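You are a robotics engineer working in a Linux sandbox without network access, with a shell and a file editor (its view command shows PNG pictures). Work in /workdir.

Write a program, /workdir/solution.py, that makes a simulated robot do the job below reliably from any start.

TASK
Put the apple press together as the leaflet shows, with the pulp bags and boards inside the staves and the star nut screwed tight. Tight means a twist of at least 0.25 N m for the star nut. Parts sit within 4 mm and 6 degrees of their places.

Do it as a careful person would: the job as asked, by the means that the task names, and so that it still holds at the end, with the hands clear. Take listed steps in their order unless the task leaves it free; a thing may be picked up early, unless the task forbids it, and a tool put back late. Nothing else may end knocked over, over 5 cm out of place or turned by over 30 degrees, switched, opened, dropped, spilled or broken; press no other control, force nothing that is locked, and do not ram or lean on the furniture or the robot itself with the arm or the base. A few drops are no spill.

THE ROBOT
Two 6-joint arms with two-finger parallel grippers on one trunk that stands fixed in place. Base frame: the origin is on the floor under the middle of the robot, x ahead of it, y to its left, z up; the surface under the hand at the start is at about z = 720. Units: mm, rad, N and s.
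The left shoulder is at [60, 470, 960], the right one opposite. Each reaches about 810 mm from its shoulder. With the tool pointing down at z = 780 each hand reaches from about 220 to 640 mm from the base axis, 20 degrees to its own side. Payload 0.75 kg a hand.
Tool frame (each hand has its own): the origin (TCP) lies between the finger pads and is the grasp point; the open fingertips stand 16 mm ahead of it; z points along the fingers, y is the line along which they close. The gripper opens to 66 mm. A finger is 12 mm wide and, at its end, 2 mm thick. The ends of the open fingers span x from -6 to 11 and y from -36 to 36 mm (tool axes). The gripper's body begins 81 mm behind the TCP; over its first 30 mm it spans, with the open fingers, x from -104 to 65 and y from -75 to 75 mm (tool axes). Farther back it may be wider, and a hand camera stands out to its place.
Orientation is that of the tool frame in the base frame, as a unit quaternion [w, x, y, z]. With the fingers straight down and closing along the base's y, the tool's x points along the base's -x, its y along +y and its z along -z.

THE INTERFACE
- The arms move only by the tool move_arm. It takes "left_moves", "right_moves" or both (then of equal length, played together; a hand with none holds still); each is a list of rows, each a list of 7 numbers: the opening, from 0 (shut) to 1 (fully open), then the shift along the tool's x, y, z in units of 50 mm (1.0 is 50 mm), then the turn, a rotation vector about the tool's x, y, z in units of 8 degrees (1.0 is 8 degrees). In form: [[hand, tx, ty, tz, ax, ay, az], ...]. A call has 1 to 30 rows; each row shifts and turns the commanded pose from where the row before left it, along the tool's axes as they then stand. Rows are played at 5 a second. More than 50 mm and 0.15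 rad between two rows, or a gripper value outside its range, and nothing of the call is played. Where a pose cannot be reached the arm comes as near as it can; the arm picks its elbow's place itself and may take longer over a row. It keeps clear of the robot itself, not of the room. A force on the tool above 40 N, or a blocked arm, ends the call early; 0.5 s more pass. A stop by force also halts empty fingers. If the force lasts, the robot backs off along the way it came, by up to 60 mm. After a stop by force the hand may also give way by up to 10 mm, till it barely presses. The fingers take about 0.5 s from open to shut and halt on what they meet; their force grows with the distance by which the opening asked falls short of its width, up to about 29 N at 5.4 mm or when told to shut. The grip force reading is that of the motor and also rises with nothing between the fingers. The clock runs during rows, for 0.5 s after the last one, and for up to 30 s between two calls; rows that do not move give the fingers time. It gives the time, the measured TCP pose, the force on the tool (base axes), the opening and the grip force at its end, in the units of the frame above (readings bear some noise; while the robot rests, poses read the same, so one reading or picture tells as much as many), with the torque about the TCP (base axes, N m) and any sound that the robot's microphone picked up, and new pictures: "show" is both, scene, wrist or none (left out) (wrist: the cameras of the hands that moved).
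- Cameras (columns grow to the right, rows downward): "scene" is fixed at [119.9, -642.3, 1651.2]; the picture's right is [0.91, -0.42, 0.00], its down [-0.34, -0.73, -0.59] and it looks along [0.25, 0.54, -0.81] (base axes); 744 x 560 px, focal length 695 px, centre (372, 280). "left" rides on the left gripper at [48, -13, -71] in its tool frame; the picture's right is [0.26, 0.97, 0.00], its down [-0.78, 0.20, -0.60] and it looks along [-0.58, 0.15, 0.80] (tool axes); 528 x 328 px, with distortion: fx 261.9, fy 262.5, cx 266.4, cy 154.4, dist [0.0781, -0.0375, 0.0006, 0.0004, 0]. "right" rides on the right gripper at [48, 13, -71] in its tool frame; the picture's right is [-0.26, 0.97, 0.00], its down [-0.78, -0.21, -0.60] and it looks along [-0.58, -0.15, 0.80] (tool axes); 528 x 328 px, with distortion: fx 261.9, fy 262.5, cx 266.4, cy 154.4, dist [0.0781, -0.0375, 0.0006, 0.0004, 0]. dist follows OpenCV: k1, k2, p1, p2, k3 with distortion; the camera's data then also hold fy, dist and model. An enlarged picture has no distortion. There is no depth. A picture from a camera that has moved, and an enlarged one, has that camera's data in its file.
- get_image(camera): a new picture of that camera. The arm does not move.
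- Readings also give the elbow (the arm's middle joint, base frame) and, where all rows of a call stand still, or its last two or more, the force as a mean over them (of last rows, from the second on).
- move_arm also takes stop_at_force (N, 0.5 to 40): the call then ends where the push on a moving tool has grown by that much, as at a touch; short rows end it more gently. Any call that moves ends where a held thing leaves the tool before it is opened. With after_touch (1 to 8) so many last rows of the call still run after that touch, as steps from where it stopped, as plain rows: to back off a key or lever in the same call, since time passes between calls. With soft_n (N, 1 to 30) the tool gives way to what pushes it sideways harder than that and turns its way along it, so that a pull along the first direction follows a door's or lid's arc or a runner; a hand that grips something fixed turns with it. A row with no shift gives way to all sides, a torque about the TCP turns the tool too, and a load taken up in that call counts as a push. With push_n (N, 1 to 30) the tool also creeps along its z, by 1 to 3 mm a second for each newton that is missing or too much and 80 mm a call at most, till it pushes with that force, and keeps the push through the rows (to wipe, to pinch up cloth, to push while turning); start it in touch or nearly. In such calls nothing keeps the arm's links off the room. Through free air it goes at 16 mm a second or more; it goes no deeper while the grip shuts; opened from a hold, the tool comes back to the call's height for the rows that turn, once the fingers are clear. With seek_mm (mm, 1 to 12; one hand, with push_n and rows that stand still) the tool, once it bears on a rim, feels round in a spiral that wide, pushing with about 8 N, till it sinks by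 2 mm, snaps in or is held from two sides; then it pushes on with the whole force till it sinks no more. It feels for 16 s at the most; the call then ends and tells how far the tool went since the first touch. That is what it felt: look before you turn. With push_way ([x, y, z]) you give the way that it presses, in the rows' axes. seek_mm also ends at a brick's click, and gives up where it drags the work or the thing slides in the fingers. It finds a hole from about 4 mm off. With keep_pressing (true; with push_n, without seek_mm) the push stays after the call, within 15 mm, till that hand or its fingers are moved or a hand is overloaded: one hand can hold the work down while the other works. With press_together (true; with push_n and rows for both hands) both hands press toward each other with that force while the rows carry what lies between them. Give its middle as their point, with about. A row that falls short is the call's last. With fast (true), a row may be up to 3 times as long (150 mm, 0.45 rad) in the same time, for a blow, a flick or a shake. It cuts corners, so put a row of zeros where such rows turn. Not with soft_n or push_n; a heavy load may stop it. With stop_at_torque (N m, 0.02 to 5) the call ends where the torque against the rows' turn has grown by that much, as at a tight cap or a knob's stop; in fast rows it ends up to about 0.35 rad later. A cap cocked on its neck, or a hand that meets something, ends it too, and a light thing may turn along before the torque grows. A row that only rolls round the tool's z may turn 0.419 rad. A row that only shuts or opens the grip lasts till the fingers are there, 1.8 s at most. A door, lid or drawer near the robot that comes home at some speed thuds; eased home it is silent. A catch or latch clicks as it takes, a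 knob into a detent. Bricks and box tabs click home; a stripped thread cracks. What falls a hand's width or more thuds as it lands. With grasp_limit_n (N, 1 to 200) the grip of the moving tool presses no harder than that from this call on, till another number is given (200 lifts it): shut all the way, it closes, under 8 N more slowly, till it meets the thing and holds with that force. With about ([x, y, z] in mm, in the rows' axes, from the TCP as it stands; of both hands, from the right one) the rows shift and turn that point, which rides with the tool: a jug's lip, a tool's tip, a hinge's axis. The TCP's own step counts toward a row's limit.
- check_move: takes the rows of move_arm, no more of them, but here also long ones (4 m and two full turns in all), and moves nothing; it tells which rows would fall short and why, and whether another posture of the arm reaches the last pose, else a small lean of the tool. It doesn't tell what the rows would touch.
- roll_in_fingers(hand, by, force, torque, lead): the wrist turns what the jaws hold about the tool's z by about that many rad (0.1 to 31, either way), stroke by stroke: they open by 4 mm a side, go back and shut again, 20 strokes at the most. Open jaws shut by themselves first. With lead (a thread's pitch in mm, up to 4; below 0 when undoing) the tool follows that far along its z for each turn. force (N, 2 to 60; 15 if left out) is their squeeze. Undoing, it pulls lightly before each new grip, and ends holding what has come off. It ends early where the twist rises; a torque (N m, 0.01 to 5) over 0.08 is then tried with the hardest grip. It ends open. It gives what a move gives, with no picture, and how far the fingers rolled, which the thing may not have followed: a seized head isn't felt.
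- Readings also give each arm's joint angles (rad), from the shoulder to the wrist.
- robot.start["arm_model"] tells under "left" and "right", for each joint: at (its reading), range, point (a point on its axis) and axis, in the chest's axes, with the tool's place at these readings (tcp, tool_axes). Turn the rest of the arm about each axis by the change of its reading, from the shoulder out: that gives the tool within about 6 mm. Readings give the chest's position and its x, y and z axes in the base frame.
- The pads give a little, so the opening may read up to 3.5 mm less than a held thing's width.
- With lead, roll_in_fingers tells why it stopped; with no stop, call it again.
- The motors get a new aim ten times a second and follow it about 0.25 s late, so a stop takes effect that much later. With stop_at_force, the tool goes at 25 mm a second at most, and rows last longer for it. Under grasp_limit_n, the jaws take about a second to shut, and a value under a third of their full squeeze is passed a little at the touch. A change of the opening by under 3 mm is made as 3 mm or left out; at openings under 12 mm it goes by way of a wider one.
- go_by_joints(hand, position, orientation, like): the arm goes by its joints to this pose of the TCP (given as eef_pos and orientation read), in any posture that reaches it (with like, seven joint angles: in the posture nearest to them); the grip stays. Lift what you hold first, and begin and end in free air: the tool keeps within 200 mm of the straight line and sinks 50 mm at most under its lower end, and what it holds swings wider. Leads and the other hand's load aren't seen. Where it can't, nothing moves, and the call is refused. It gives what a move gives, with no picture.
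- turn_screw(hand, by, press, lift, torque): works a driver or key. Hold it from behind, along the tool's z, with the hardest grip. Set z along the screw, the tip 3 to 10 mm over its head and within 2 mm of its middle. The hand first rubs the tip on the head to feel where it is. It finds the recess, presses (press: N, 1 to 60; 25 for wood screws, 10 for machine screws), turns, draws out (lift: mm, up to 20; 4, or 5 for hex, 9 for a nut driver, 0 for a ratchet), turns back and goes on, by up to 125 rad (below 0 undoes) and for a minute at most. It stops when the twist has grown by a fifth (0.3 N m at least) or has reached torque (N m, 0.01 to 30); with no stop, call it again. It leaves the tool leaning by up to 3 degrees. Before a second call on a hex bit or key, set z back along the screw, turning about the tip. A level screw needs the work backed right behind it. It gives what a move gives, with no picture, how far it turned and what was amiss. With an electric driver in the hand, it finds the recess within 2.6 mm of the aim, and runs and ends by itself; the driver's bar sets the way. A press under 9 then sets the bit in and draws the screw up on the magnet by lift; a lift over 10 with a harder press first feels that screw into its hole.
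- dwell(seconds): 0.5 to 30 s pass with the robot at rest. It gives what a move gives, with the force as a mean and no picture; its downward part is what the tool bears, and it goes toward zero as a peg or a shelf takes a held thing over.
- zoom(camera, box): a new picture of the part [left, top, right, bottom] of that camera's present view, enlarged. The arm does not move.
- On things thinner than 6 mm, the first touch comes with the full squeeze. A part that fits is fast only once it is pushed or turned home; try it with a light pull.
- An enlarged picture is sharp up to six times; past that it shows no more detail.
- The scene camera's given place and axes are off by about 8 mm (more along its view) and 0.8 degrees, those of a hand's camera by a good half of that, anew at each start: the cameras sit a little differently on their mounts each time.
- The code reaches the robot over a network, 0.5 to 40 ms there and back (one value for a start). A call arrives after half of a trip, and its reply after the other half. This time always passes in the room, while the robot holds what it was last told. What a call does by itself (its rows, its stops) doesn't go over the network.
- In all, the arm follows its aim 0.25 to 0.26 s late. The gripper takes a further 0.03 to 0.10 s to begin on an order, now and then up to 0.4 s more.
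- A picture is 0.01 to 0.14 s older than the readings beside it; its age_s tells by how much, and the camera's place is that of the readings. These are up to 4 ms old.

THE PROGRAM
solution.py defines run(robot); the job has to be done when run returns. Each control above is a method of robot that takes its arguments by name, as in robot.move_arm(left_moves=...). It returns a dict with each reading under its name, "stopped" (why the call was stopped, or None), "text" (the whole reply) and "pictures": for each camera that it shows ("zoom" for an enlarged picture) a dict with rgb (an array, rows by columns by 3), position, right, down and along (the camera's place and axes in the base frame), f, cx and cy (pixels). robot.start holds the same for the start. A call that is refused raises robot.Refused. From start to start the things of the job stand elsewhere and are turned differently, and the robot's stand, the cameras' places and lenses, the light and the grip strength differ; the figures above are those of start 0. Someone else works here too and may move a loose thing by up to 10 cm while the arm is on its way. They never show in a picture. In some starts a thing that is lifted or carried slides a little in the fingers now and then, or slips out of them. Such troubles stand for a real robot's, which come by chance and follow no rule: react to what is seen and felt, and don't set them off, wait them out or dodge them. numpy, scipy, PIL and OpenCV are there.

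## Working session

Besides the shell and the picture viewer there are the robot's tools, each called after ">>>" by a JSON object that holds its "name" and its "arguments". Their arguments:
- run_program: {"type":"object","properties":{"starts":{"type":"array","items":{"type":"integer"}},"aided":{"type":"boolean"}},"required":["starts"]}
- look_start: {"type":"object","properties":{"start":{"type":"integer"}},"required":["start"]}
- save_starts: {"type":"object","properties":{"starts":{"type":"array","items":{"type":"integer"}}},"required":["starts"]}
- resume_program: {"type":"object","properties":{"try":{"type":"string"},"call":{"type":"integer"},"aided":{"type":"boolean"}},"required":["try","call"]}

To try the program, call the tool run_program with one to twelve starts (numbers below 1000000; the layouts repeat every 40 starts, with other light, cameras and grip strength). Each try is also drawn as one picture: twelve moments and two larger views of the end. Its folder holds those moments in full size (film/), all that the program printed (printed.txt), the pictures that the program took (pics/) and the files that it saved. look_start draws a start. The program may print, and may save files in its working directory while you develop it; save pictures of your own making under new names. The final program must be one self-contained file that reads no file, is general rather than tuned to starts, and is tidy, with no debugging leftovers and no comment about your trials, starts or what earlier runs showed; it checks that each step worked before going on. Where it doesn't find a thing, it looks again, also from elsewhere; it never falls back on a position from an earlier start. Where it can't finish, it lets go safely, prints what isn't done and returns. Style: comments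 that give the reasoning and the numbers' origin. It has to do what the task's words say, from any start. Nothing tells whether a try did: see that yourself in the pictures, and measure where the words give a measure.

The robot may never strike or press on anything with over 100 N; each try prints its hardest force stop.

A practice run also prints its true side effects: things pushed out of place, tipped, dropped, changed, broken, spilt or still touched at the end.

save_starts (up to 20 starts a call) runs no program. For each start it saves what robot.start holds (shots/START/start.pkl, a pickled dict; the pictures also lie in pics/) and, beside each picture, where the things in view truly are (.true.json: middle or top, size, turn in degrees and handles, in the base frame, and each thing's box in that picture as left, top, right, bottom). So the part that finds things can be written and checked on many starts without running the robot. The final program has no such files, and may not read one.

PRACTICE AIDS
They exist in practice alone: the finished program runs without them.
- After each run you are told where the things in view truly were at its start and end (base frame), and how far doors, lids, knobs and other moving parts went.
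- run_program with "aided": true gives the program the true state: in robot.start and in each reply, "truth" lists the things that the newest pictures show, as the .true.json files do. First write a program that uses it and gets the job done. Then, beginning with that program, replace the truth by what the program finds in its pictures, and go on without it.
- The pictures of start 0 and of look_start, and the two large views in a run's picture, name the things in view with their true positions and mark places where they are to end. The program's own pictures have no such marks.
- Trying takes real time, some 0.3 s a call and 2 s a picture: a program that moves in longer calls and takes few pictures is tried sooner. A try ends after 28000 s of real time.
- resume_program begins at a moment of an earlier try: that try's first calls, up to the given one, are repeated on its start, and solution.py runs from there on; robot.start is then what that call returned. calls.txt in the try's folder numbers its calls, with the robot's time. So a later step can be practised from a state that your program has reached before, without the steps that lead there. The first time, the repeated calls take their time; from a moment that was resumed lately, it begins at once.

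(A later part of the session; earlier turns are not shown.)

```bash
cd /workdir; ls; ls runs | tail -5; ls runs/015_start0; cat runs/015_start0/log.txt | cut -c1-260 | tail -80; wc -l src/*.py dev/*.py
```

```text
dev
pics
runs
shots
solution.py
src
start0
014_start1
014_start15
014_start4
014_start7
015_start0
calls.txt
ck_130.pkl
ck_156.pkl
dbg
film
film.png
log.txt
pics
printed.txt
solution.py
  99   175 plan bag right 1.13 tilt 16.00 [26.64 27.82 84.79]
 102     0   fit 1 bag r like 0.67 score 0.82 col 0.97 n 44 surp 1.5 moved [-0.57  1.87  0.35] [ 0.03  0.02 -0.16]
 104   187   opening 0 -> 38.50 grip 29.1 force [-0.1 -1.4  5.9]
 106   190 taken width 38.50 expected 37.65
 108     0   fit 2 pan l like 0.63 score 0.78 col 0.82 n 995 surp 2.6 moved [-0.15  0.    0.  ] [-0.    0.    0.02]
 110     0   fit 3 pan r like 0.66 score 0.80 col 0.73 n 378 surp 1.2 moved [-0.01 -0.1   0.  ] [ 0.  0. -0.]
 111     0   fit 4 bag lr like 0.40 score 0.74 col 0.67 n 189 surp 1.2 moved [0.38 1.68 0.26] [ 0.33 -0.64  0.37]
 111     0 high True off [-3.02 -3.26 -1.91] [0.48 0.39 0.54] in hand vs plan [ 2.36  1.   -0.92] [-0.62  0.15 -0.59]
 112   197 low off [ 1.43 -0.27 -2.89] [-0.14 -0.41 -0.07]
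 113   199   home_in right before [-0.1  -0.87 -2.75] after [-0.6  -1.25 -4.57] [-0.57  0.39 -0.21] counts [ 0.23  5.28 -0.82 -3.12  2.29  4.18]
 114   201   home_in right before [-0.6  -1.25 -4.57] after [-1.16 -0.52 -0.63] [-0.1  -0.2   0.03] counts [ 1.23 -3.72  8.18 -2.12 -5.7   0.18]
 115   203   home_in right before [-1.16 -0.52 -0.63] after [-0.35  0.6  -0.18] [0.13 0.02 0.2 ] counts [ 0.22  0.28  0.18  1.87 -0.7  -2.83]
 116   204   home_in right before [-0.35  0.6  -0.18] after [0.74 0.88 1.58] [ 0.12 -0.11 -0.13] counts [ 0.22  0.28 -3.82 -0.13  1.31  2.17]
 118     0   fit 5 pan r like 0.62 score 0.77 col 0.77 n 384 surp 2.9 moved [-0.06  0.05 -0.  ] [0. 0. 0.]
 119     0   fit 6 bag lr like 0.46 score 0.77 col 0.58 n 189 surp 1.4 moved [-0.07 -0.23 -0.06] [-0.14  0.02 -0.05]
 119     0 low off [-0.13  1.87  1.75] [ 0.16 -0.04 -0.25]
 120   206   home_in right before [1.52 0.07 1.85] after [ 0.74 -1.22 -1.31] [-0.12  0.29 -0.2 ] counts [-1.94  2.64 -2.24  0.8   2.89  0.85]
 121   208   home_in right before [ 0.74 -1.22 -1.31] after [0.15 0.31 0.08] [ 0.18 -0.22  0.17] counts [ 0.06 -1.36  2.76  0.81 -4.1  -3.16]
 123     0   fit 7 bag lr like 0.46 score 0.77 col 0.57 n 189 surp 1.4 moved [-0.01 -0.12 -0.04] [-0.05 -0.01 -0.  ]
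 123     0 low off [-0.32  0.25  0.17] [0.22 0.12 0.18]
 124   210 lowered 2 off [-1.08 -0.3  -0.22] [0.05 0.24 0.19] force [ 0.5 -0.8  2.1] w 38.50
 125   211   opening 42.65 -> 42.40 grip 0.0 force [ 2.9  3.5 -0.3]
 128     0   fit 8 pan r like 0.61 score 0.79 col 0.83 n 650 surp 2.7 moved [ 0. -0.  0.] [-0. -0.  0.]
 129     0   fit 9 bag lr like 0.52 score 0.75 col 0.73 n 159 surp 1.6 moved [ 0.03 -0.95 -0.47] [-0.04 -0.66  0.92]
 130     0 placed True off [-0.13 -0.27 -0.69] [0.7  0.19 1.12] truth (array([ 0., 28., 72.]), 0.0, 0)
 130     0 CHECKPOINT bag
 130     0 plan bag right 1.31 tilt 16.00 [-26.64  27.82  84.79]
 133     0   fit 10 bag r like 0.58 score 0.81 col 0.97 n 48 surp 1.2 moved [0.08 1.57 0.07] [-0.   -0.02  0.15]
 135   225   opening 0 -> 39.00 grip 28.7 force [-2.5  0.7  9.1]
 137   227 taken width 39.00 expected 37.65
 141     0   fit 11 bag lr like 0.53 score 0.76 col 0.51 n 206 surp 1.7 moved [ 1.25  1.22 -0.6 ] [ 1.53 -0.64 -0.47]
 141     0 high True off [ 2.19 -0.59 -0.03] [-0.7  -1.5  -0.08] in hand vs plan [1.39 1.81 0.81] [-0.84  1.53  0.2 ]
 142   239 low off [-0.51  1.38 -0.89] [0.18 0.24 0.01]
 143   241   home_in right before [-1.11 -0.16 -0.7 ] after [-0.91 -0.41 -1.97] [-0.31  0.05  0.27] counts [ 1.07  1.66  0.97 -2.17  0.44 -1.11]
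 144   242   home_in right before [-0.91 -0.41 -1.97] after [ 0.05 -0.53  0.85] [ 0.33  0.23 -0.43] counts [-1.93 -2.34  2.97  4.83 -1.56  0.89]
 146     0   fit 12 bag lr like 0.48 score 0.72 col 0.60 n 174 surp 2.3 moved [ 0.03 -0.03 -0.03] [ 0.01 -0.06  0.09]
 146     0 low off [0.03 0.66 1.29] [ 0.2  -0.35 -0.26]
 147   244   home_in right before [-0.48 -0.37  1.23] after [-0.15  0.42 -0.6 ] [-0.16  0.15  0.33] counts [ 0.33  2.93 -4.23 -0.05  4.37 -2.61]
 149     0   fit 13 bag lr like 0.54 score 0.73 col 0.63 n 174 surp 1.5 moved [-0.02 -0.   -0.09] [0.04 0.02 0.04]
 149     0 low off [ 0.11  0.5  -1.18] [0.18 0.16 0.38]
 150   246 lowered 2 off [ 1.23 -1.44 -0.02] [-0.3  -0.21  0.16] force [ 0.  -0.6  5. ] w 39.00
 151   248   opening 42.65 -> 43.20 grip 0.0 force [ 1.7  2.5 -0.2]
 154     0   fit 14 pan r like 0.73 score 0.80 col 0.75 n 303 surp 2.4 moved [-0.06  0.01  0.  ] [ 0.  0. -0.]
 155     0   fit 15 bag lr like 0.36 score 0.69 col 0.81 n 148 surp 0.8 moved [-0.4  -0.28  0.22] [ 0.33  0.07 -0.25]
 156     0 placed True off [ 0.95 -1.03  0.2 ] [-0.23 -0.54 -0.09] truth (array([ 0., 28., 72.]), 0.0, 0)
 156     0 CHECKPOINT bag
 156     0 Traceback (most recent call last):
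  File "solution.py", line 1954, in run
    F=c.pan.T@turn(Z,rad(side)); th,tr=simple(c,[t for t in c.all_of(kind) if not t.seated],F@shift(z=z),[F[:3,:3]@w for w in way],2.5)
                                       ~~~~~~^^^^^^^^^^^^^^^^^^^^^^^^^^^^^^^^^^^^^^^^^^^^^^^^^^^^^^^^^^^^^^^^^^^^^^^^^^^^^^^^^^^^^^^^^^
  File "solution.py", line 1944, in simple
    log('plan',best.source.thing.kind.name,best.arm.name,best.cost,'tilt',180-lean(best.grasp),best.grasp[:3,3]); return best.source.thing,best
                                                                                   ^^^^^^^^^^
AttributeError: 'Transfer' object has no attribute 'grasp'

    98 src/p10_geometry.py
   164 src/p15_bodies.py
    73 src/p20_kinematics.py
   121 src/p30_shapes.py
   123 src/p40_belief.py
   293 src/p45_pictures.py
   200 src/p50_arm.py
   162 src/p60_cell.py
    74 src/p65_search.py
   123 src/p70_grasps.py
   313 src/p72_survey.py
    96 src/p75_hands.py
     4 dev/build.py
    24 dev/cal9.py
    64 dev/d.py
    11 dev/dv.py
    67 dev/harness.py
    42 dev/kin1.py
    96 dev/lib0.py
     9 dev/m.py
    65 dev/mock.py
    14 dev/mont.py
    13 dev/pan1.py
    15 dev/pan2.py
    27 dev/servo.py
    60 dev/shape.py
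    49 dev/t_e1.py
    28 dev/t_survey.py
     7 dev/t_sv2.py
   110 dev/v0.py
  2545 total
```

```bash
cd /workdir; cat dev/t_e1.py; cat dev/harness.py
```

```text
def vec(arm,k): return np.array(arm.reply[arm.name+'_'+k])
_home=Arm.home_in
def _loghome(s,T,onward):
    d0=difference(s.tool,T); _home(s,T,onward); d=difference(s.tool,T); log('  home_in',s.name,'before',d0[:3],'after',d[:3],np.degrees(d[3:]),'counts',(s.reading-s.goal)/COUNT)
Arm.home_in=_loghome
_so=Arm.set_opening
def _logso(s,mm,**k): _so(s,mm,**k); log('  opening',mm,'->',s.width,'grip',vec(s,'finger_force'),'force',vec(s,'wrist_force'))
Arm.set_opening=_logso
def rel(c,th,goal):
    d=difference(th.T,goal); R=goal[:3,:3]; return 'off',R.T@d[:3],np.degrees(R.T@d[3:])
def truth_of(name,near):
    r=ROB.get_image(camera='scene'); T=[t for t in r.get('truth',[]) if name in t['name']]
    pn=[t for t in r.get('truth',[]) if 'pan' in t['name']]
    if not T or not pn: return None
    P=shift(*pn[0]['centre'][:2],720)@turn(Z,rad(pn[0]['yaw']))@shift(0,11); t=min(T,key=lambda t:np.linalg.norm(apply(inv(P),t['centre'])-near))
    return apply(inv(P),t['centre']),t['yaw']-pn[0]['yaw'],t['tilt']
def hover(c,th,tr,within=.7):
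    arm=tr.arm; low,high=tr.target.way; goal=tr.goal
    c.watch(arm,np.r_[samples(th,low@goal),samples(th,high@goal)],[arm.joints_for(w@goal@tr.grasp) for w in (low,high,np.eye(4))],[th])
    c.take(th,tr); log('taken width',arm.width,'expected',tr.width)
    c.go(arm,arm.joints_for(high@goal@inv(th.local))); l0=th.local
    ok=c.look(th); d=difference(th.local,l0); log('high',ok,*rel(c,th,high@goal),'in hand vs plan',difference(th.local,inv(tr.grasp))[:3],np.degrees(difference(th.local,inv(tr.grasp))[3:]))
    arm.glide(high@goal@inv(th.local),low@goal@inv(th.local)); log('low',*rel(c,th,low@goal))
    for k in range(2):
        c.bring(arm,lambda:low@goal@inv(th.local),shift(z=-10),th.local[:3,3],within); c.look(th); log('low',*rel(c,th,low@goal))
def simple(c,things,goal,way,room,rise=45):
    best=None
    for th in things:
        src=Berth(c,th,th.T,[(0,0,rise)],6); tg=Berth(c,th,goal,way,room)
        for a in c.arms:
            t=Transfer(a,src,tg)
            if best is None or t.cost<best.cost: best=t
    log('plan',best.source.thing.kind.name,best.arm.name,best.cost,'tilt',180-lean(best.grasp),best.grasp[:3,3]); return best.source.thing,best
def lower(c,th,tr,depth,speed=.15):
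    arm=tr.arm; arm.glide(shift(z=-depth)@tr.goal@inv(th.local),speed=speed,gain=0); log('lowered',depth,*rel(c,th,tr.goal),'force',vec(arm,'wrist_force'),'w',arm.width)
def finish(c,th,tr):
    c.release(tr.arm,min(66,tr.width+2*tr.target.room)); ok=c.look(th); log('placed',ok,*rel(c,th,tr.goal),'truth',truth_of(th.kind.name,apply(inv(c.pan.T),centre(th)))); th.seated=True
def run(robot):
    r=begin(robot); c=restore('/workdir/runs/014_start0/ck_99.pkl'); c.__class__=Hands; c.sighted={}
    try:
        for kind,z,way in ((BAG,FLOOR,[(0,0,24),(0,25,45)]),(BOARD,115,[(0,0,6),(0,25,25)])):
            for side in (0,180):
                F=c.pan.T@turn(Z,rad(side)); th,tr=simple(c,[t for t in c.all_of(kind) if not t.seated],F@shift(z=z),[F[:3,:3]@w for w in way],2.5)
                hover(c,th,tr); lower(c,th,tr,2); finish(c,th,tr); checkpoint(c,kind.name)
        for p in (4,5):
            th,tr=simple(c,[t for t in c.all_of(STAVE) if not t.seated],c.pan.T@turn(Z,rad(30*p))@shift(POCKET_RADIUS,0,FLOOR),[(0,0,23),(0,0,135)],3)
            hover(c,th,tr,.5); checkpoint(c,'hover'); lower(c,th,tr,-12); c.look(th); log(*rel(c,th,tr.goal)); lower(c,th,tr,2); finish(c,th,tr); checkpoint(c,'stave')
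    except Exception: log(traceback.format_exc()); print('FAILED')
    print('calls',r.n,'real',round(time.time()-T0),'cpu',round(time.process_time()))
# ---- dev harness: call counter, log, overlays, checkpoints
import pickle,time,traceback,os,io,sys
np.set_printoptions(precision=2,suppress=True,linewidth=220)
class Counted:
    def __init__(s,r): s.r=r; s.n=0; s.start=r.start; s.Refused=r.Refused; s.truth=r.start.get('truth'); s.last=r.start
    def __getattr__(s,k):
        f=getattr(s.r,k)
        def g(**kw):
            s.n+=1; r=f(**kw); s.last=r
            if r.get('truth'): s.truth=r['truth']
            if r.get('stopped'): log('STOP',k,r['stopped'])
            return r
        return g
ROB=None; T0=time.time()
def log(*a):
    with open('log.txt','a') as f: print('%4d %5.0f'%(ROB.n if ROB else 0,(ROB.last.get('t') or 0) if ROB else 0),*['%.2f'%x if isinstance(x,float) else x for x in a],file=f)
def _statics():
    d={k:v for k,v in globals().items() if isinstance(v,(type,Kind,Mesh))}
    for k,v in list(d.items()):
        if isinstance(v,Kind): d[k+'.mesh']=v.mesh
    for k in('UNEXPLORED','FINGERS','PALM','LIMBS'):
        for i,v in enumerate(globals()[k]): d[f'{k}{i}']=v
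    d['robot']=ROB; return d
def checkpoint(obj,tag):
    ids={id(v):k for k,v in _statics().items()}
    class P(pickle.Pickler):
        def persistent_id(s,o): return ids.get(id(o))
    for a in obj.arms: a.reply={k:v for k,v in a.reply.items() if k!='pictures'}
    with open(f'ck_{ROB.n}.pkl','wb') as f: P(f).dump(obj)
    log('CHECKPOINT',tag)
def restore(path):
    d=_statics()
    class U(pickle.Unpickler):
        def persistent_load(s,k): return d[k]
    ROB.n=int(path.rsplit('_',1)[1][:-4]); return U(open(path,'rb')).load()
def overlay(p,items):
    im=p.rgb.copy()
    for o,col in items:
        for u in o.uv: cv2.circle(im,tuple(int(round(x*16)) for x in u),12,col,-1,cv2.LINE_AA,4)
    return im
_fit=Cell.fit; FITS=[0]
def _logfit(self,thing,pictures):
    f=_fit(self,thing,pictures); FITS[0]+=1; os.makedirs('dbg',exist_ok=True); d=difference(f.T,thing.T)
    log('  fit',FITS[0],thing.kind.name,''.join(p.camera.name[0] for p in pictures),'like %.2f score %.2f col %.2f n %.0f surp %.1f'%(f.likeness,f.score,f.colour,f.amount,f.surprise),'moved',d[:3],np.degrees(d[3:]))
    for p,o in zip(pictures,f.outlines(f.delta)):
        cv2.imwrite('dbg/%04d_%03d_%s_%s.jpg'%(ROB.n,FITS[0],thing.kind.name.split()[0],p.camera.name[0]),overlay(p,[(o,(0,255,0))])[...,::-1])
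    return f
Cell.fit=_logfit
def begin(robot):
    global ROB; ROB=Counted(robot); return ROB
def describe(c):
    for t in c.things:
        if t.kind is not STAVE: log(t.kind.name,centre(t),'z',t.T[2,3],'lean',lean(t.T),'yaw',math.degrees(heading(t.T)))
    for a in c.arms: log(a.name,'off',np.degrees(a.errors[:6]),'base',a.errors[24:],'cast',a.camera.cast)
def logged(cls,name,fmt):
    f=getattr(cls,name)
    def g(self,*a,**k):
        r=f(self,*a,**k); log(name,*fmt(self,r,*a,**k)); return r
    setattr(cls,name,g)
logged(Survey,'candidates',lambda s,r,kind,*a:(kind.name,' | '.join('%.2f (%.0f,%.0f) l%.0f'%(v,*apply(T,kind.mesh.middle)[:2],lean(T)) for v,T in r[:5])))
logged(Survey,'confirm',lambda s,r,things:([t.kind.name for t in things],'false:',[t.kind.name for t in r]))
_cover=Survey.cover
def _savecover(self,*a):
    r=_cover(self,*a); os.makedirs('dbg',exist_ok=True); log('cover',len(r))
    for i,p in enumerate(r): cv2.imwrite('dbg/%04d_cover%02d.jpg'%(ROB.n,i),p.rgb[...,::-1])
    return r
Survey.cover=_savecover
```

```bash
cd /workdir; cat src/p10_geometry.py src/p15_bodies.py src/p20_kinematics.py src/p30_shapes.py
```

```text
import math
from functools import cached_property
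import numpy as np
import cv2
from scipy import ndimage
from scipy.spatial.transform import Rotation

# ---------------------------------------------------------------- geometry
# A pose is a 4 x 4 matrix, in mm.  Angles are in rad unless a name says deg.

X, Y, Z = np.eye(3)
rad = math.radians


def unit(v):
    return np.asarray(v, float) / np.linalg.norm(v)


def rot(v):
    """Rotation matrix of a rotation vector."""
    x, y, z = (float(c) for c in v)
    a = math.sqrt(x * x + y * y + z * z)
    if a < 1e-12:
        return np.eye(3)
    k = np.array([[0, -z, y], [z, 0, -x], [-y, x, 0]]) / a
    return np.eye(3) + math.sin(a) * k + (1 - math.cos(a)) * k @ k


def rotvec(R):
    return Rotation.from_matrix(R[:3, :3]).as_rotvec()


def pose(p=(0, 0, 0), R=None):
    T = np.eye(4)
    T[:3, 3] = p
    if R is not None:
        T[:3, :3] = R
    return T


def shift(x=0.0, y=0.0, z=0.0):
    return pose((x, y, z))


def turn(axis, angle):
    return pose(R=rot(axis * angle))


def inv(T):
    return pose(-T[:3, :3].T @ T[:3, 3], T[:3, :3].T)


def apply(T, points):
    return np.asarray(points, float) @ T[:3, :3].T + T[:3, 3]


def nudged(T, d):
    """T shifted by d[:3] and turned by d[3:] about its own origin, in the outer axes."""
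    return pose(T[:3, 3] + d[:3], rot(d[3:]) @ T[:3, :3])


def difference(A, B):
    """The six numbers that nudge B onto A."""
    return np.r_[A[:3, 3] - B[:3, 3], rotvec(A[:3, :3] @ B[:3, :3].T)]


def apart(A, B):
    """Distance (mm) and angle (degrees) between two poses."""
    d = difference(A, B)
    return np.linalg.norm(d[:3]), math.degrees(np.linalg.norm(d[3:]))


def heading(T):
    return math.atan2(T[1, 0], T[0, 0])


def lean(T):
    """Degrees between a pose's z axis and the vertical."""
    return math.degrees(math.acos(np.clip(T[2, 2], -1, 1)))


def wrap(angle, period=2 * math.pi):
    return (angle + period / 2) % period - period / 2


def skew(v):
    return np.array([[0, -v[2], v[1]], [v[2], 0, -v[0]], [-v[1], v[0], 0]])


def adjoint(T):
    """Takes a small motion (shift, turn) in a pose's own axes to the same motion about the outer origin."""
    R = T[:3, :3]
    return np.block([[R, skew(T[:3, 3]) @ R], [np.zeros((3, 3)), R]])


def moved(T, d):
    """T after the small motion d (shift, turn) in its own axes."""
    return T @ pose(d[:3], rot(d[3:6]))


# ------------------------------------------------------------------ bodies

def loft(rings, closed=False):
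    """Four-cornered faces between successive rings of points (each counterclockwise, bottom up)."""
    a = np.array(rings, float)
    if not closed:
        first, last = (np.broadcast_to(r.mean(0), r.shape)[None] for r in (a[0], a[-1]))
        a = np.concatenate([first, a, last])
    else:
        a = np.concatenate([a, a[:1]])
    b = np.roll(a, -1, 1)
    return np.stack([a[:-1], b[:-1], b[1:], a[1:]], 2).reshape(-1, 4, 3)


def ring(outline, z):
    outline = np.asarray(outline, float)
    return np.c_[outline, np.full(len(outline), z)]


def circle(r, n=32):
    a = np.arange(n) * 2 * math.pi / n
    return r * np.c_[np.cos(a), np.sin(a)]


def oblong(x0, x1, y0, y1):
    return np.array([[x1, y0], [x1, y1], [x0, y1], [x0, y0]], float)


def rectangle(dx, dy):
    return oblong(-dx / 2, dx / 2, -dy / 2, dy / 2)


def lathe(profile, n=32, closed=False):
    return loft([ring(circle(r, n), z) for r, z in profile], closed)


def prism(outline, z0, z1):
    return loft([ring(outline, z0), ring(outline, z1)])


def box(x0, x1, y0, y1, z0, z1):
    return prism(oblong(x0, x1, y0, y1), z0, z1)


def face_normals(quads):
    """Unit normals of the faces that have an area, and which those are."""
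    normals = np.cross(quads[:, 2] - quads[:, 0], quads[:, 3] - quads[:, 1])
    size = np.linalg.norm(normals, axis=1)
    return normals[size > 1e-6] / size[size > 1e-6, None], size > 1e-6


class Mesh:
    """What a camera sees of a rigid thing: its faces, and points along its edges with the two faces at each.

    Its sharp edges are in truth rounded off with the radius `rounding`.
    """

    def __init__(self, *solids, spacing=3.0, rounding=0.0):
        quads = np.concatenate(solids)
        self.normals, real = face_normals(quads)
        self.quads = quads[real]
        owner = np.concatenate([np.full(len(s), k) for k, s in enumerate(solids)])[real]
        self.corners = np.unique(self.quads.reshape(-1, 3), axis=0)
        self.middle = (self.corners.min(0) + self.corners.max(0)) / 2
        self.radius = np.linalg.norm(self.corners - self.middle, axis=1).max()
        waiting, samples = {}, []
        for face, quad in enumerate(np.round(self.quads, 4) + 0.0):
            for a, b in zip(quad, np.roll(quad, -1, 0)):
                other = waiting.pop((owner[face], b.tobytes(), a.tobytes()), None)
                length = np.linalg.norm(b - a)
                if other is None:
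                    waiting[owner[face], a.tobytes(), b.tobytes()] = face
                elif length > 0.3 and self.normals[face] @ self.normals[other] < 0.9999:
                    n = max(1, round(length / spacing))
                    samples += [[*(a + (b - a) * (k + 0.5) / n), *((b - a) / length), length / n,
                                 *self.normals[face], *self.normals[other]] for k in range(n)]
        s = np.array(samples)
        self.points, self.tangents, self.lengths = s[:, :3], s[:, 3:6], s[:, 6]
        self.side_a, self.side_b = s[:, 7:10], s[:, 10:]
        # Faces that meet at under 32 degrees stand for a smooth surface: they show only as an outline.
        self.sharp = (self.side_a * self.side_b).sum(1) < 0.85
        both = self.side_a + self.side_b
        self.outward = both / (np.linalg.norm(both, axis=1, keepdims=True) + 1e-9)
        self.rounding = rounding * self.sharp[:, None]
        self.cores = self.points - self.rounding * both / np.maximum((both ** 2).sum(1, keepdims=True) / 2, 0.5)

    def edges_from(self, eye):
        """Indices of the edge points that face an eye, and whether each lies on the outline."""
        a, b = (((eye - self.points) * side).sum(1) > 0 for side in (self.side_a, self.side_b))
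        shown = np.flatnonzero((a != b) | (self.sharp & a))
        return shown, (a != b)[shown]

    def rounded(self, index, outer, eye):
        """Where those edge points seem to be: an outline runs where the view grazes the rounding."""
        grazing = np.cross(self.tangents[index], self.points[index] - eye)
        grazing *= (np.sign((grazing * self.outward[index]).sum(1)) / (np.linalg.norm(grazing, axis=1) + 1e-9))[:, None]
        return self.cores[index] + self.rounding[index] * np.where(outer[:, None], grazing, self.outward[index])


def hidden(points, bodies):
    """Which points (seen from the origin) lie behind a face of one of the (body, pose) pairs."""
    out = np.zeros(len(points), bool)
    rays = points.astype(np.float32)
    lengths = np.linalg.norm(points, axis=1)
    for body, T in bodies:
        middle = apply(T, body.middle)
        along = np.clip(points @ middle / lengths, 0, lengths)
        near = np.flatnonzero((middle @ middle - 2 * along * (points @ middle) / lengths + along ** 2
                               < body.radius ** 2) & ~out)
        if len(near):
            quads, normals = apply(T, body.quads), body.normals @ T[:3, :3].T
            level = (normals * quads[:, 0]).sum(1)
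            quads, normals, level = (a[level < 0] for a in (quads, normals, level))
            sides = np.cross(np.roll(quads, -1, 1), quads).astype(np.float32)
            hit = normals.astype(np.float32) @ rays[near].T < (level - 0.15)[:, None]
            for k in range(4):
                hit &= sides[:, k] @ rays[near].T >= 0
            out[near] = hit.any(0)
    return out


def directions(vectors, most):
    """Up to `most` distinct directions among the vectors, the longest first."""
    kept = []
    for v in sorted(vectors, key=lambda v: -v @ v):
        if v @ v > 1e-6 and len(kept) < most and all(abs(unit(v) @ k) < 0.999 for k in kept):
            kept.append(unit(v))
    return np.array(kept)


class Solid(Mesh):
    """A convex piece of a thing or of the robot, for working out clearances."""

    def __init__(self, quads):
        super().__init__(quads, spacing=1000.0)
        self.axes = directions(self.normals, 30)
        self.edges = directions(self.tangents * self.lengths[:, None], 7)


class Placed:
    """Solids at their poses, with upright boxes round them to pass over the distant ones quickly."""

    def __init__(self, pairs):
        self.pairs = pairs
        self.corners = [apply(T, s.corners) for s, T in pairs]
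        self.low = np.array([c.min(0) for c in self.corners]).reshape(-1, 3)
        self.high = np.array([c.max(0) for c in self.corners]).reshape(-1, 3)

    def gap(self, other, enough):
        """The least distance to another set (below 0: overlap), or `enough` if it is more than that."""
        boxes = np.maximum(self.low[:, None] - other.high, other.low - self.high[:, None]).max(2)
        for i, j in zip(*np.nonzero(boxes < enough)):
            (a, A), (b, B) = self.pairs[i], other.pairs[j]
            # Two convex solids are parted along a face's normal or across two edges, if at all.
            u, v = a.edges @ A[:3, :3].T, b.edges @ B[:3, :3].T
            across = (u[:, None, [1, 2, 0]] * v[:, [2, 0, 1]] - u[:, None, [2, 0, 1]] * v[:, [1, 2, 0]]).reshape(-1, 3)
            across /= np.sqrt((across ** 2).sum(1, keepdims=True)) + 1e-9
            axes = np.concatenate([a.axes @ A[:3, :3].T, b.axes @ B[:3, :3].T, across]).T
            p, q = self.corners[i] @ axes, other.corners[j] @ axes
            parted = np.maximum(p.min(0) - q.max(0), q.min(0) - p.max(0))[(axes ** 2).sum(0) > 0.9].max()
            enough = min(enough, max(parted, boxes[i, j]))
        return enough


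# -------------------------------------------------------------- kinematics
# Link lengths and ranges are those of robot.start["arm_model"], turned back to zero angles.
# Joints: waist, shoulder, elbow, forearm roll, wrist pitch, tool roll.  The left arm's three
# roll axes point the other way; `sign` is -1 for it and +1 for the right arm.

LINKS = np.array([[0, 0, 0], [0, 0, 0], [59.55, 0, 300], [0, 0, 200], [0, 0, 100], [0, 0, 104.7]])
TCP_BEYOND_ROLL = 95.0
WRIST_TO_TCP = 199.7
Q_LOW = np.array([-1.9, -1.2, 0.42, -2.6, 0.22, -2.93])     # inside the ranges, and off the stretched
Q_HIGH = np.array([1.9, 1.17, 2.9, 2.6, 2.1, 2.93])         # elbow and the straight wrist
# (link, kg, centre of mass): typical of this class of arm; only the proportions matter.
MASSES = [(1, 0.79, (21, 0, 226)), (2, 0.32, (0, 0, 106)), (3, 0.41, (0, 0, 51)),
          (4, 0.12, (-10, 0, 47)), (5, 0.84, (-17, 0, 5))]


def shoulder(sign):
    return np.array([60.0, -470.0 * sign, 960.0])


def link_frames(sign, q):
    """Poses of the six links and, last, of the tool, for angles of shape (..., 6)."""
    q = np.asarray(q, float)
    T = pose(shoulder(sign))
    frames = []
    for j in range(6):
        a, b, angle = (0, 1, sign * q[..., j]) if j in (0, 3, 5) else (2, 0, q[..., j])
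        step = np.tile(pose(LINKS[j]), q.shape[:-1] + (1, 1))
        step[..., a, a] = step[..., b, b] = np.cos(angle)
        step[..., b, a] = np.sin(angle)
        step[..., a, b] = -np.sin(angle)
        T = T @ step
        frames.append(T)
    return frames + [T @ shift(z=TCP_BEYOND_ROLL)]


def forward(sign, q):
    return link_frames(sign, q)[-1]


def joint_twists(sign, q):
    """6 x 6: the tool's twist about the base origin (shift, turn) for a unit turn of each joint."""
    frames = link_frames(sign, q)
    axes = [sign * F[:3, 2] if j in (0, 3, 5) else F[:3, 1] for j, F in enumerate(frames[:6])]
    return np.array([np.r_[skew(F[:3, 3]) @ a, a] for F, a in zip(frames, axes)]).T


def weight_torques(sign, q):
    """Torque (N m) of the arm's own weight about each joint."""
    frames, twists = link_frames(sign, q), joint_twists(sign, q)
    torques = np.zeros(6)
    for link, kg, centre in MASSES:
        x, y, _ = apply(frames[link], centre)
        torques[:link + 1] -= 9.81e-3 * kg * (twists[2] + y * twists[3] - x * twists[4])[:link + 1]
    return torques


def inverse(sign, T):
    """Joint angles (elbow up, wrist bent down) for tool poses of shape (..., 4, 4)."""
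    w = T[..., :3, 3] - WRIST_TO_TCP * T[..., :3, 2] - shoulder(sign)
    upper, crank = math.hypot(59.55, 300), math.atan2(59.55, 300)
    bend = np.arccos(np.clip(((w ** 2).sum(-1) - upper ** 2 - 300 ** 2) / (600 * upper), -1, 1))
    q = np.zeros(w.shape[:-1] + (6,))
    q[..., 0] = sign * np.arctan2(w[..., 1], w[..., 0])
    q[..., 1] = (np.arctan2(np.hypot(w[..., 0], w[..., 1]), w[..., 2]) - crank
                 - np.arctan2(300 * np.sin(bend), upper + 300 * np.cos(bend)))
    q[..., 2] = bend + crank
    M = np.swapaxes(link_frames(sign, q)[2][..., :3, :3], -1, -2) @ T[..., :3, :3]
    q[..., 3] = sign * np.arctan2(M[..., 1, 2], M[..., 0, 2])
    q[..., 4] = np.arccos(np.clip(M[..., 2, 2], -1, 1))
    q[..., 5] = sign * np.arctan2(M[..., 2, 1], -M[..., 2, 0])
    return q


# ------------------------------------------------------------------ shapes
# Sizes are those of the parts themselves, measured in calibrated close-up pictures.  A part's origin
# is the middle of its underside as it stands in the finished press (the pan's: on the table).

TABLE = 720.0           # table top, from the robot's description
BOARD_TOP = 729.0       # the parts are laid out on and beside two 9 mm work boards
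FLOOR = 30.0            # the pan's floor, over the table
POCKET_RADIUS = 61.0    # twelve pockets, every 30 degrees from the rib
POCKET_TOP = 48.5
SPINDLE_TOP = 180.0
STAVE_LENGTH = 120.0


class Kind:
    """A sort of thing: its look (mesh, colour), the convex solids that it fills, and the ways it can lie.

    Each of `rests` is (turn about x, turn about z before that, turn after which it looks the same), in degrees.
    """

    def __init__(self, name, colour, rests, faces, solids=None, spacing=3.0, rounding=0.0):
        self.name, self.colour = name, colour
        self.mesh = Mesh(*faces, spacing=spacing, rounding=rounding)
        self.solids = [Solid(s) for s in (faces if solids is None else solids)]
        self.rests = []
        for over, round_z, period in rests:
            T = turn(X, rad(over)) @ turn(Z, rad(round_z))
            x, y, _ = apply(T, self.mesh.middle)
            self.rests.append((shift(-x, -y, -apply(T, self.mesh.corners)[:, 2].min()) @ T, rad(period)))


def half_round(r, flat, n):
    a = np.linspace(math.asin(flat / r), math.pi - math.asin(flat / r), n)
    return r * np.c_[np.cos(a), np.sin(a)]


def bored_disc(r, height):
    return lathe([(r, 0), (r, height), (8.7, height), (6.7, height - 2), (6.7, 0)], 32, closed=True)


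def fence(inner, outer, z0, z1):
    return loft([ring(outer, z0), ring(outer, z1), ring(inner, z1), ring(inner, z0)], closed=True)


def pan_kind():
    """Its rib lies along x and its spout points along -y; what is drawn of it looks the same every 30 degrees."""
    pocket = fence(rectangle(10.5, 22.5), rectangle(17.5, 29.6), FLOOR, POCKET_TOP)
    faces = [lathe([(87, 24), (91.2, 45.8), (90.7, 45.8), (84.5, FLOOR)], 48),
             lathe([(6, FLOOR), (6, SPINDLE_TOP - 1), (5, SPINDLE_TOP)], 16)]
    faces += [apply(turn(Z, rad(30 * k)) @ shift(POCKET_RADIUS), pocket) for k in range(12)]
    solids = [lathe([(94, 0), (94, POCKET_TOP)], 16), lathe([(6.2, FLOOR), (6.2, SPINDLE_TOP)], 12),
              box(-8, 8, -116, -90, 0, 40)]
    return Kind("pan", "red", [(0, 0, 30)], faces, solids)


LUGS = [box(x - 3.5, x + 3.5, -12.5, 12.5, 20, 45) for x in (66, -66)]


def hoop_kind():
    """A skirt that goes round the staves, a rim that lies on them, and two lugs on its x axis."""
    band = lathe([(72.5, 0), (72.5, 20), (55, 20), (55, 17), (69, 17), (69, 0)], 48, closed=True)
    sectors = [apply(turn(Z, rad(30 * k)), prism([[73, -19.5], [73, 19.5], [54, 14.5], [54, -14.5]], 0, 20))
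               for k in range(12)]
    return Kind("hoop", "red", [(0, 0, 180)], [band] + LUGS, sectors + LUGS)


def nut_kind():
    a = np.arange(36) * rad(10)
    star = ((24.5 + 3.7 * np.cos(6 * a)) * np.array([np.cos(a), np.sin(a)])).T
    hub = lathe([(14, 0), (14, 14)], 16)
    return Kind("nut", "black", [(0, 0, 60), (180, 0, 60), (90, 0, 360), (53, 0, 360)],
                [prism(star, 14, 28), hub], [prism(star[::6], 14, 28), hub], spacing=2.0)


PAN, HOOP, NUT = pan_kind(), hoop_kind(), nut_kind()
STAVE = Kind("stave", "oak", [(90, 90, 180), (90, 0, 180)], [box(-5, 5, -11, 11, 0, STAVE_LENGTH)], spacing=2.5, rounding=1.5)
BAG = Kind("bag", "cream", [(0, 0, 360), (90, 0, 180)], [prism(half_round(50, 9, 21), 0, 85)],
           [prism(half_round(50, 9, 11), 0, 85)], rounding=4.0)
BOARD = Kind("board", "oak", [(0, 0, 360)], [prism(half_round(52, 8, 21), 0, 16)],
             [prism(half_round(52, 8, 11), 0, 16)], rounding=2.0)
BLOCK = Kind("block", "walnut", [(0, 0, 1), (90, 0, 180)], [bored_disc(28, 28.5)], [prism(circle(28, 16), 0, 28.5)])
WASHER = Kind("washer", "grey", [(0, 0, 1)], [bored_disc(21, 12)], [prism(circle(21, 16), 0, 12)])

# The staves wait in two rows of six sockets.
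SOCKETS = [shift(x, y) for x in (-31, 31) for y in range(-110, 111, 44)]
RACK = Kind("rack", "oak", [(0, 0, 180)], [apply(T, STAVE.mesh.quads) for T in SOCKETS], spacing=5.0, rounding=1.5)
TRAY = Kind("rack's board", "beech", [], [apply(T, fence(rectangle(13, 26), rectangle(19, 32), 0, 10)) for T in SOCKETS],
            [box(-60, 250, -135, 135, TABLE - BOARD_TOP, 0), box(-41, -21, -127, 127, 0, 11),
             box(21, 41, -127, 127, 0, 11)], spacing=6.0)
MAT = Kind("work board", "beech", [(0, 0, 90)], [prism(rectangle(270, 270), 0, BOARD_TOP - TABLE)], spacing=6.0)
# An A3 card that leans back by 30 degrees on a foot.
LEAFLET = Kind("leaflet", "white", [(0, 0, 360)],
               [loft([ring(oblong(x - 2, x + 2, -211, 211), z) for x, z in ((0, 0), (147, 257))])],
               [loft([ring(oblong(-4, 195, -214, 214), 0), ring(oblong(143, 153, -214, 214), 260)])], spacing=10.0)


def finger(side):
    sections = [(-75, -21, 21, 6, 27), (-43, -27, 27, 5, 27), (16, -2, 8, 0, 1.5)]     # z, x from, to, y from, to
    return Solid(loft([ring(oblong(x0, x1, *sorted((side * y0, side * y1))), z) for z, x0, x1, y0, y1 in sections]))


FULL_OPENING = 66.0
FINGERS = [finger(1), finger(-1)]
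# In the tool's axes: the fingers' rail, the gripper's body, and the housings on either side of it.
PALM = [Solid(b) for b in (box(-20, 20, -75, 75, -100, -73), box(-40, 30, -38, 38, -175, -90),
                           box(-118, -30, -24, 24, -140, -92))]
CAMERA_HOUSING = Solid(box(20, 63, -27, 27, -100, -72))
# In the axes of the links: turret, upper arm, the two halves of the forearm, wrist.
LIMBS = [Solid(b) for b in (box(-50, 50, -62, 62, -127, 35), box(-30, 75, -52, 52, 0, 325),
                            box(-30, 30, -50, 50, -20, 200), box(-30, 30, -38, 38, 0, 115),
                            box(-25, 25, -36, 36, -20, 50))]


def hand_solids(T, opening):
    fingers = [(f, T @ shift(y=side * opening / 2)) for f, side in zip(FINGERS, (1, -1))]
    return fingers + [(s, T) for s in PALM + [CAMERA_HOUSING]]


def arm_solids(frames, opening):
    return hand_solids(frames[-1], opening) + list(zip(LIMBS[1:], frames[1:]))
```

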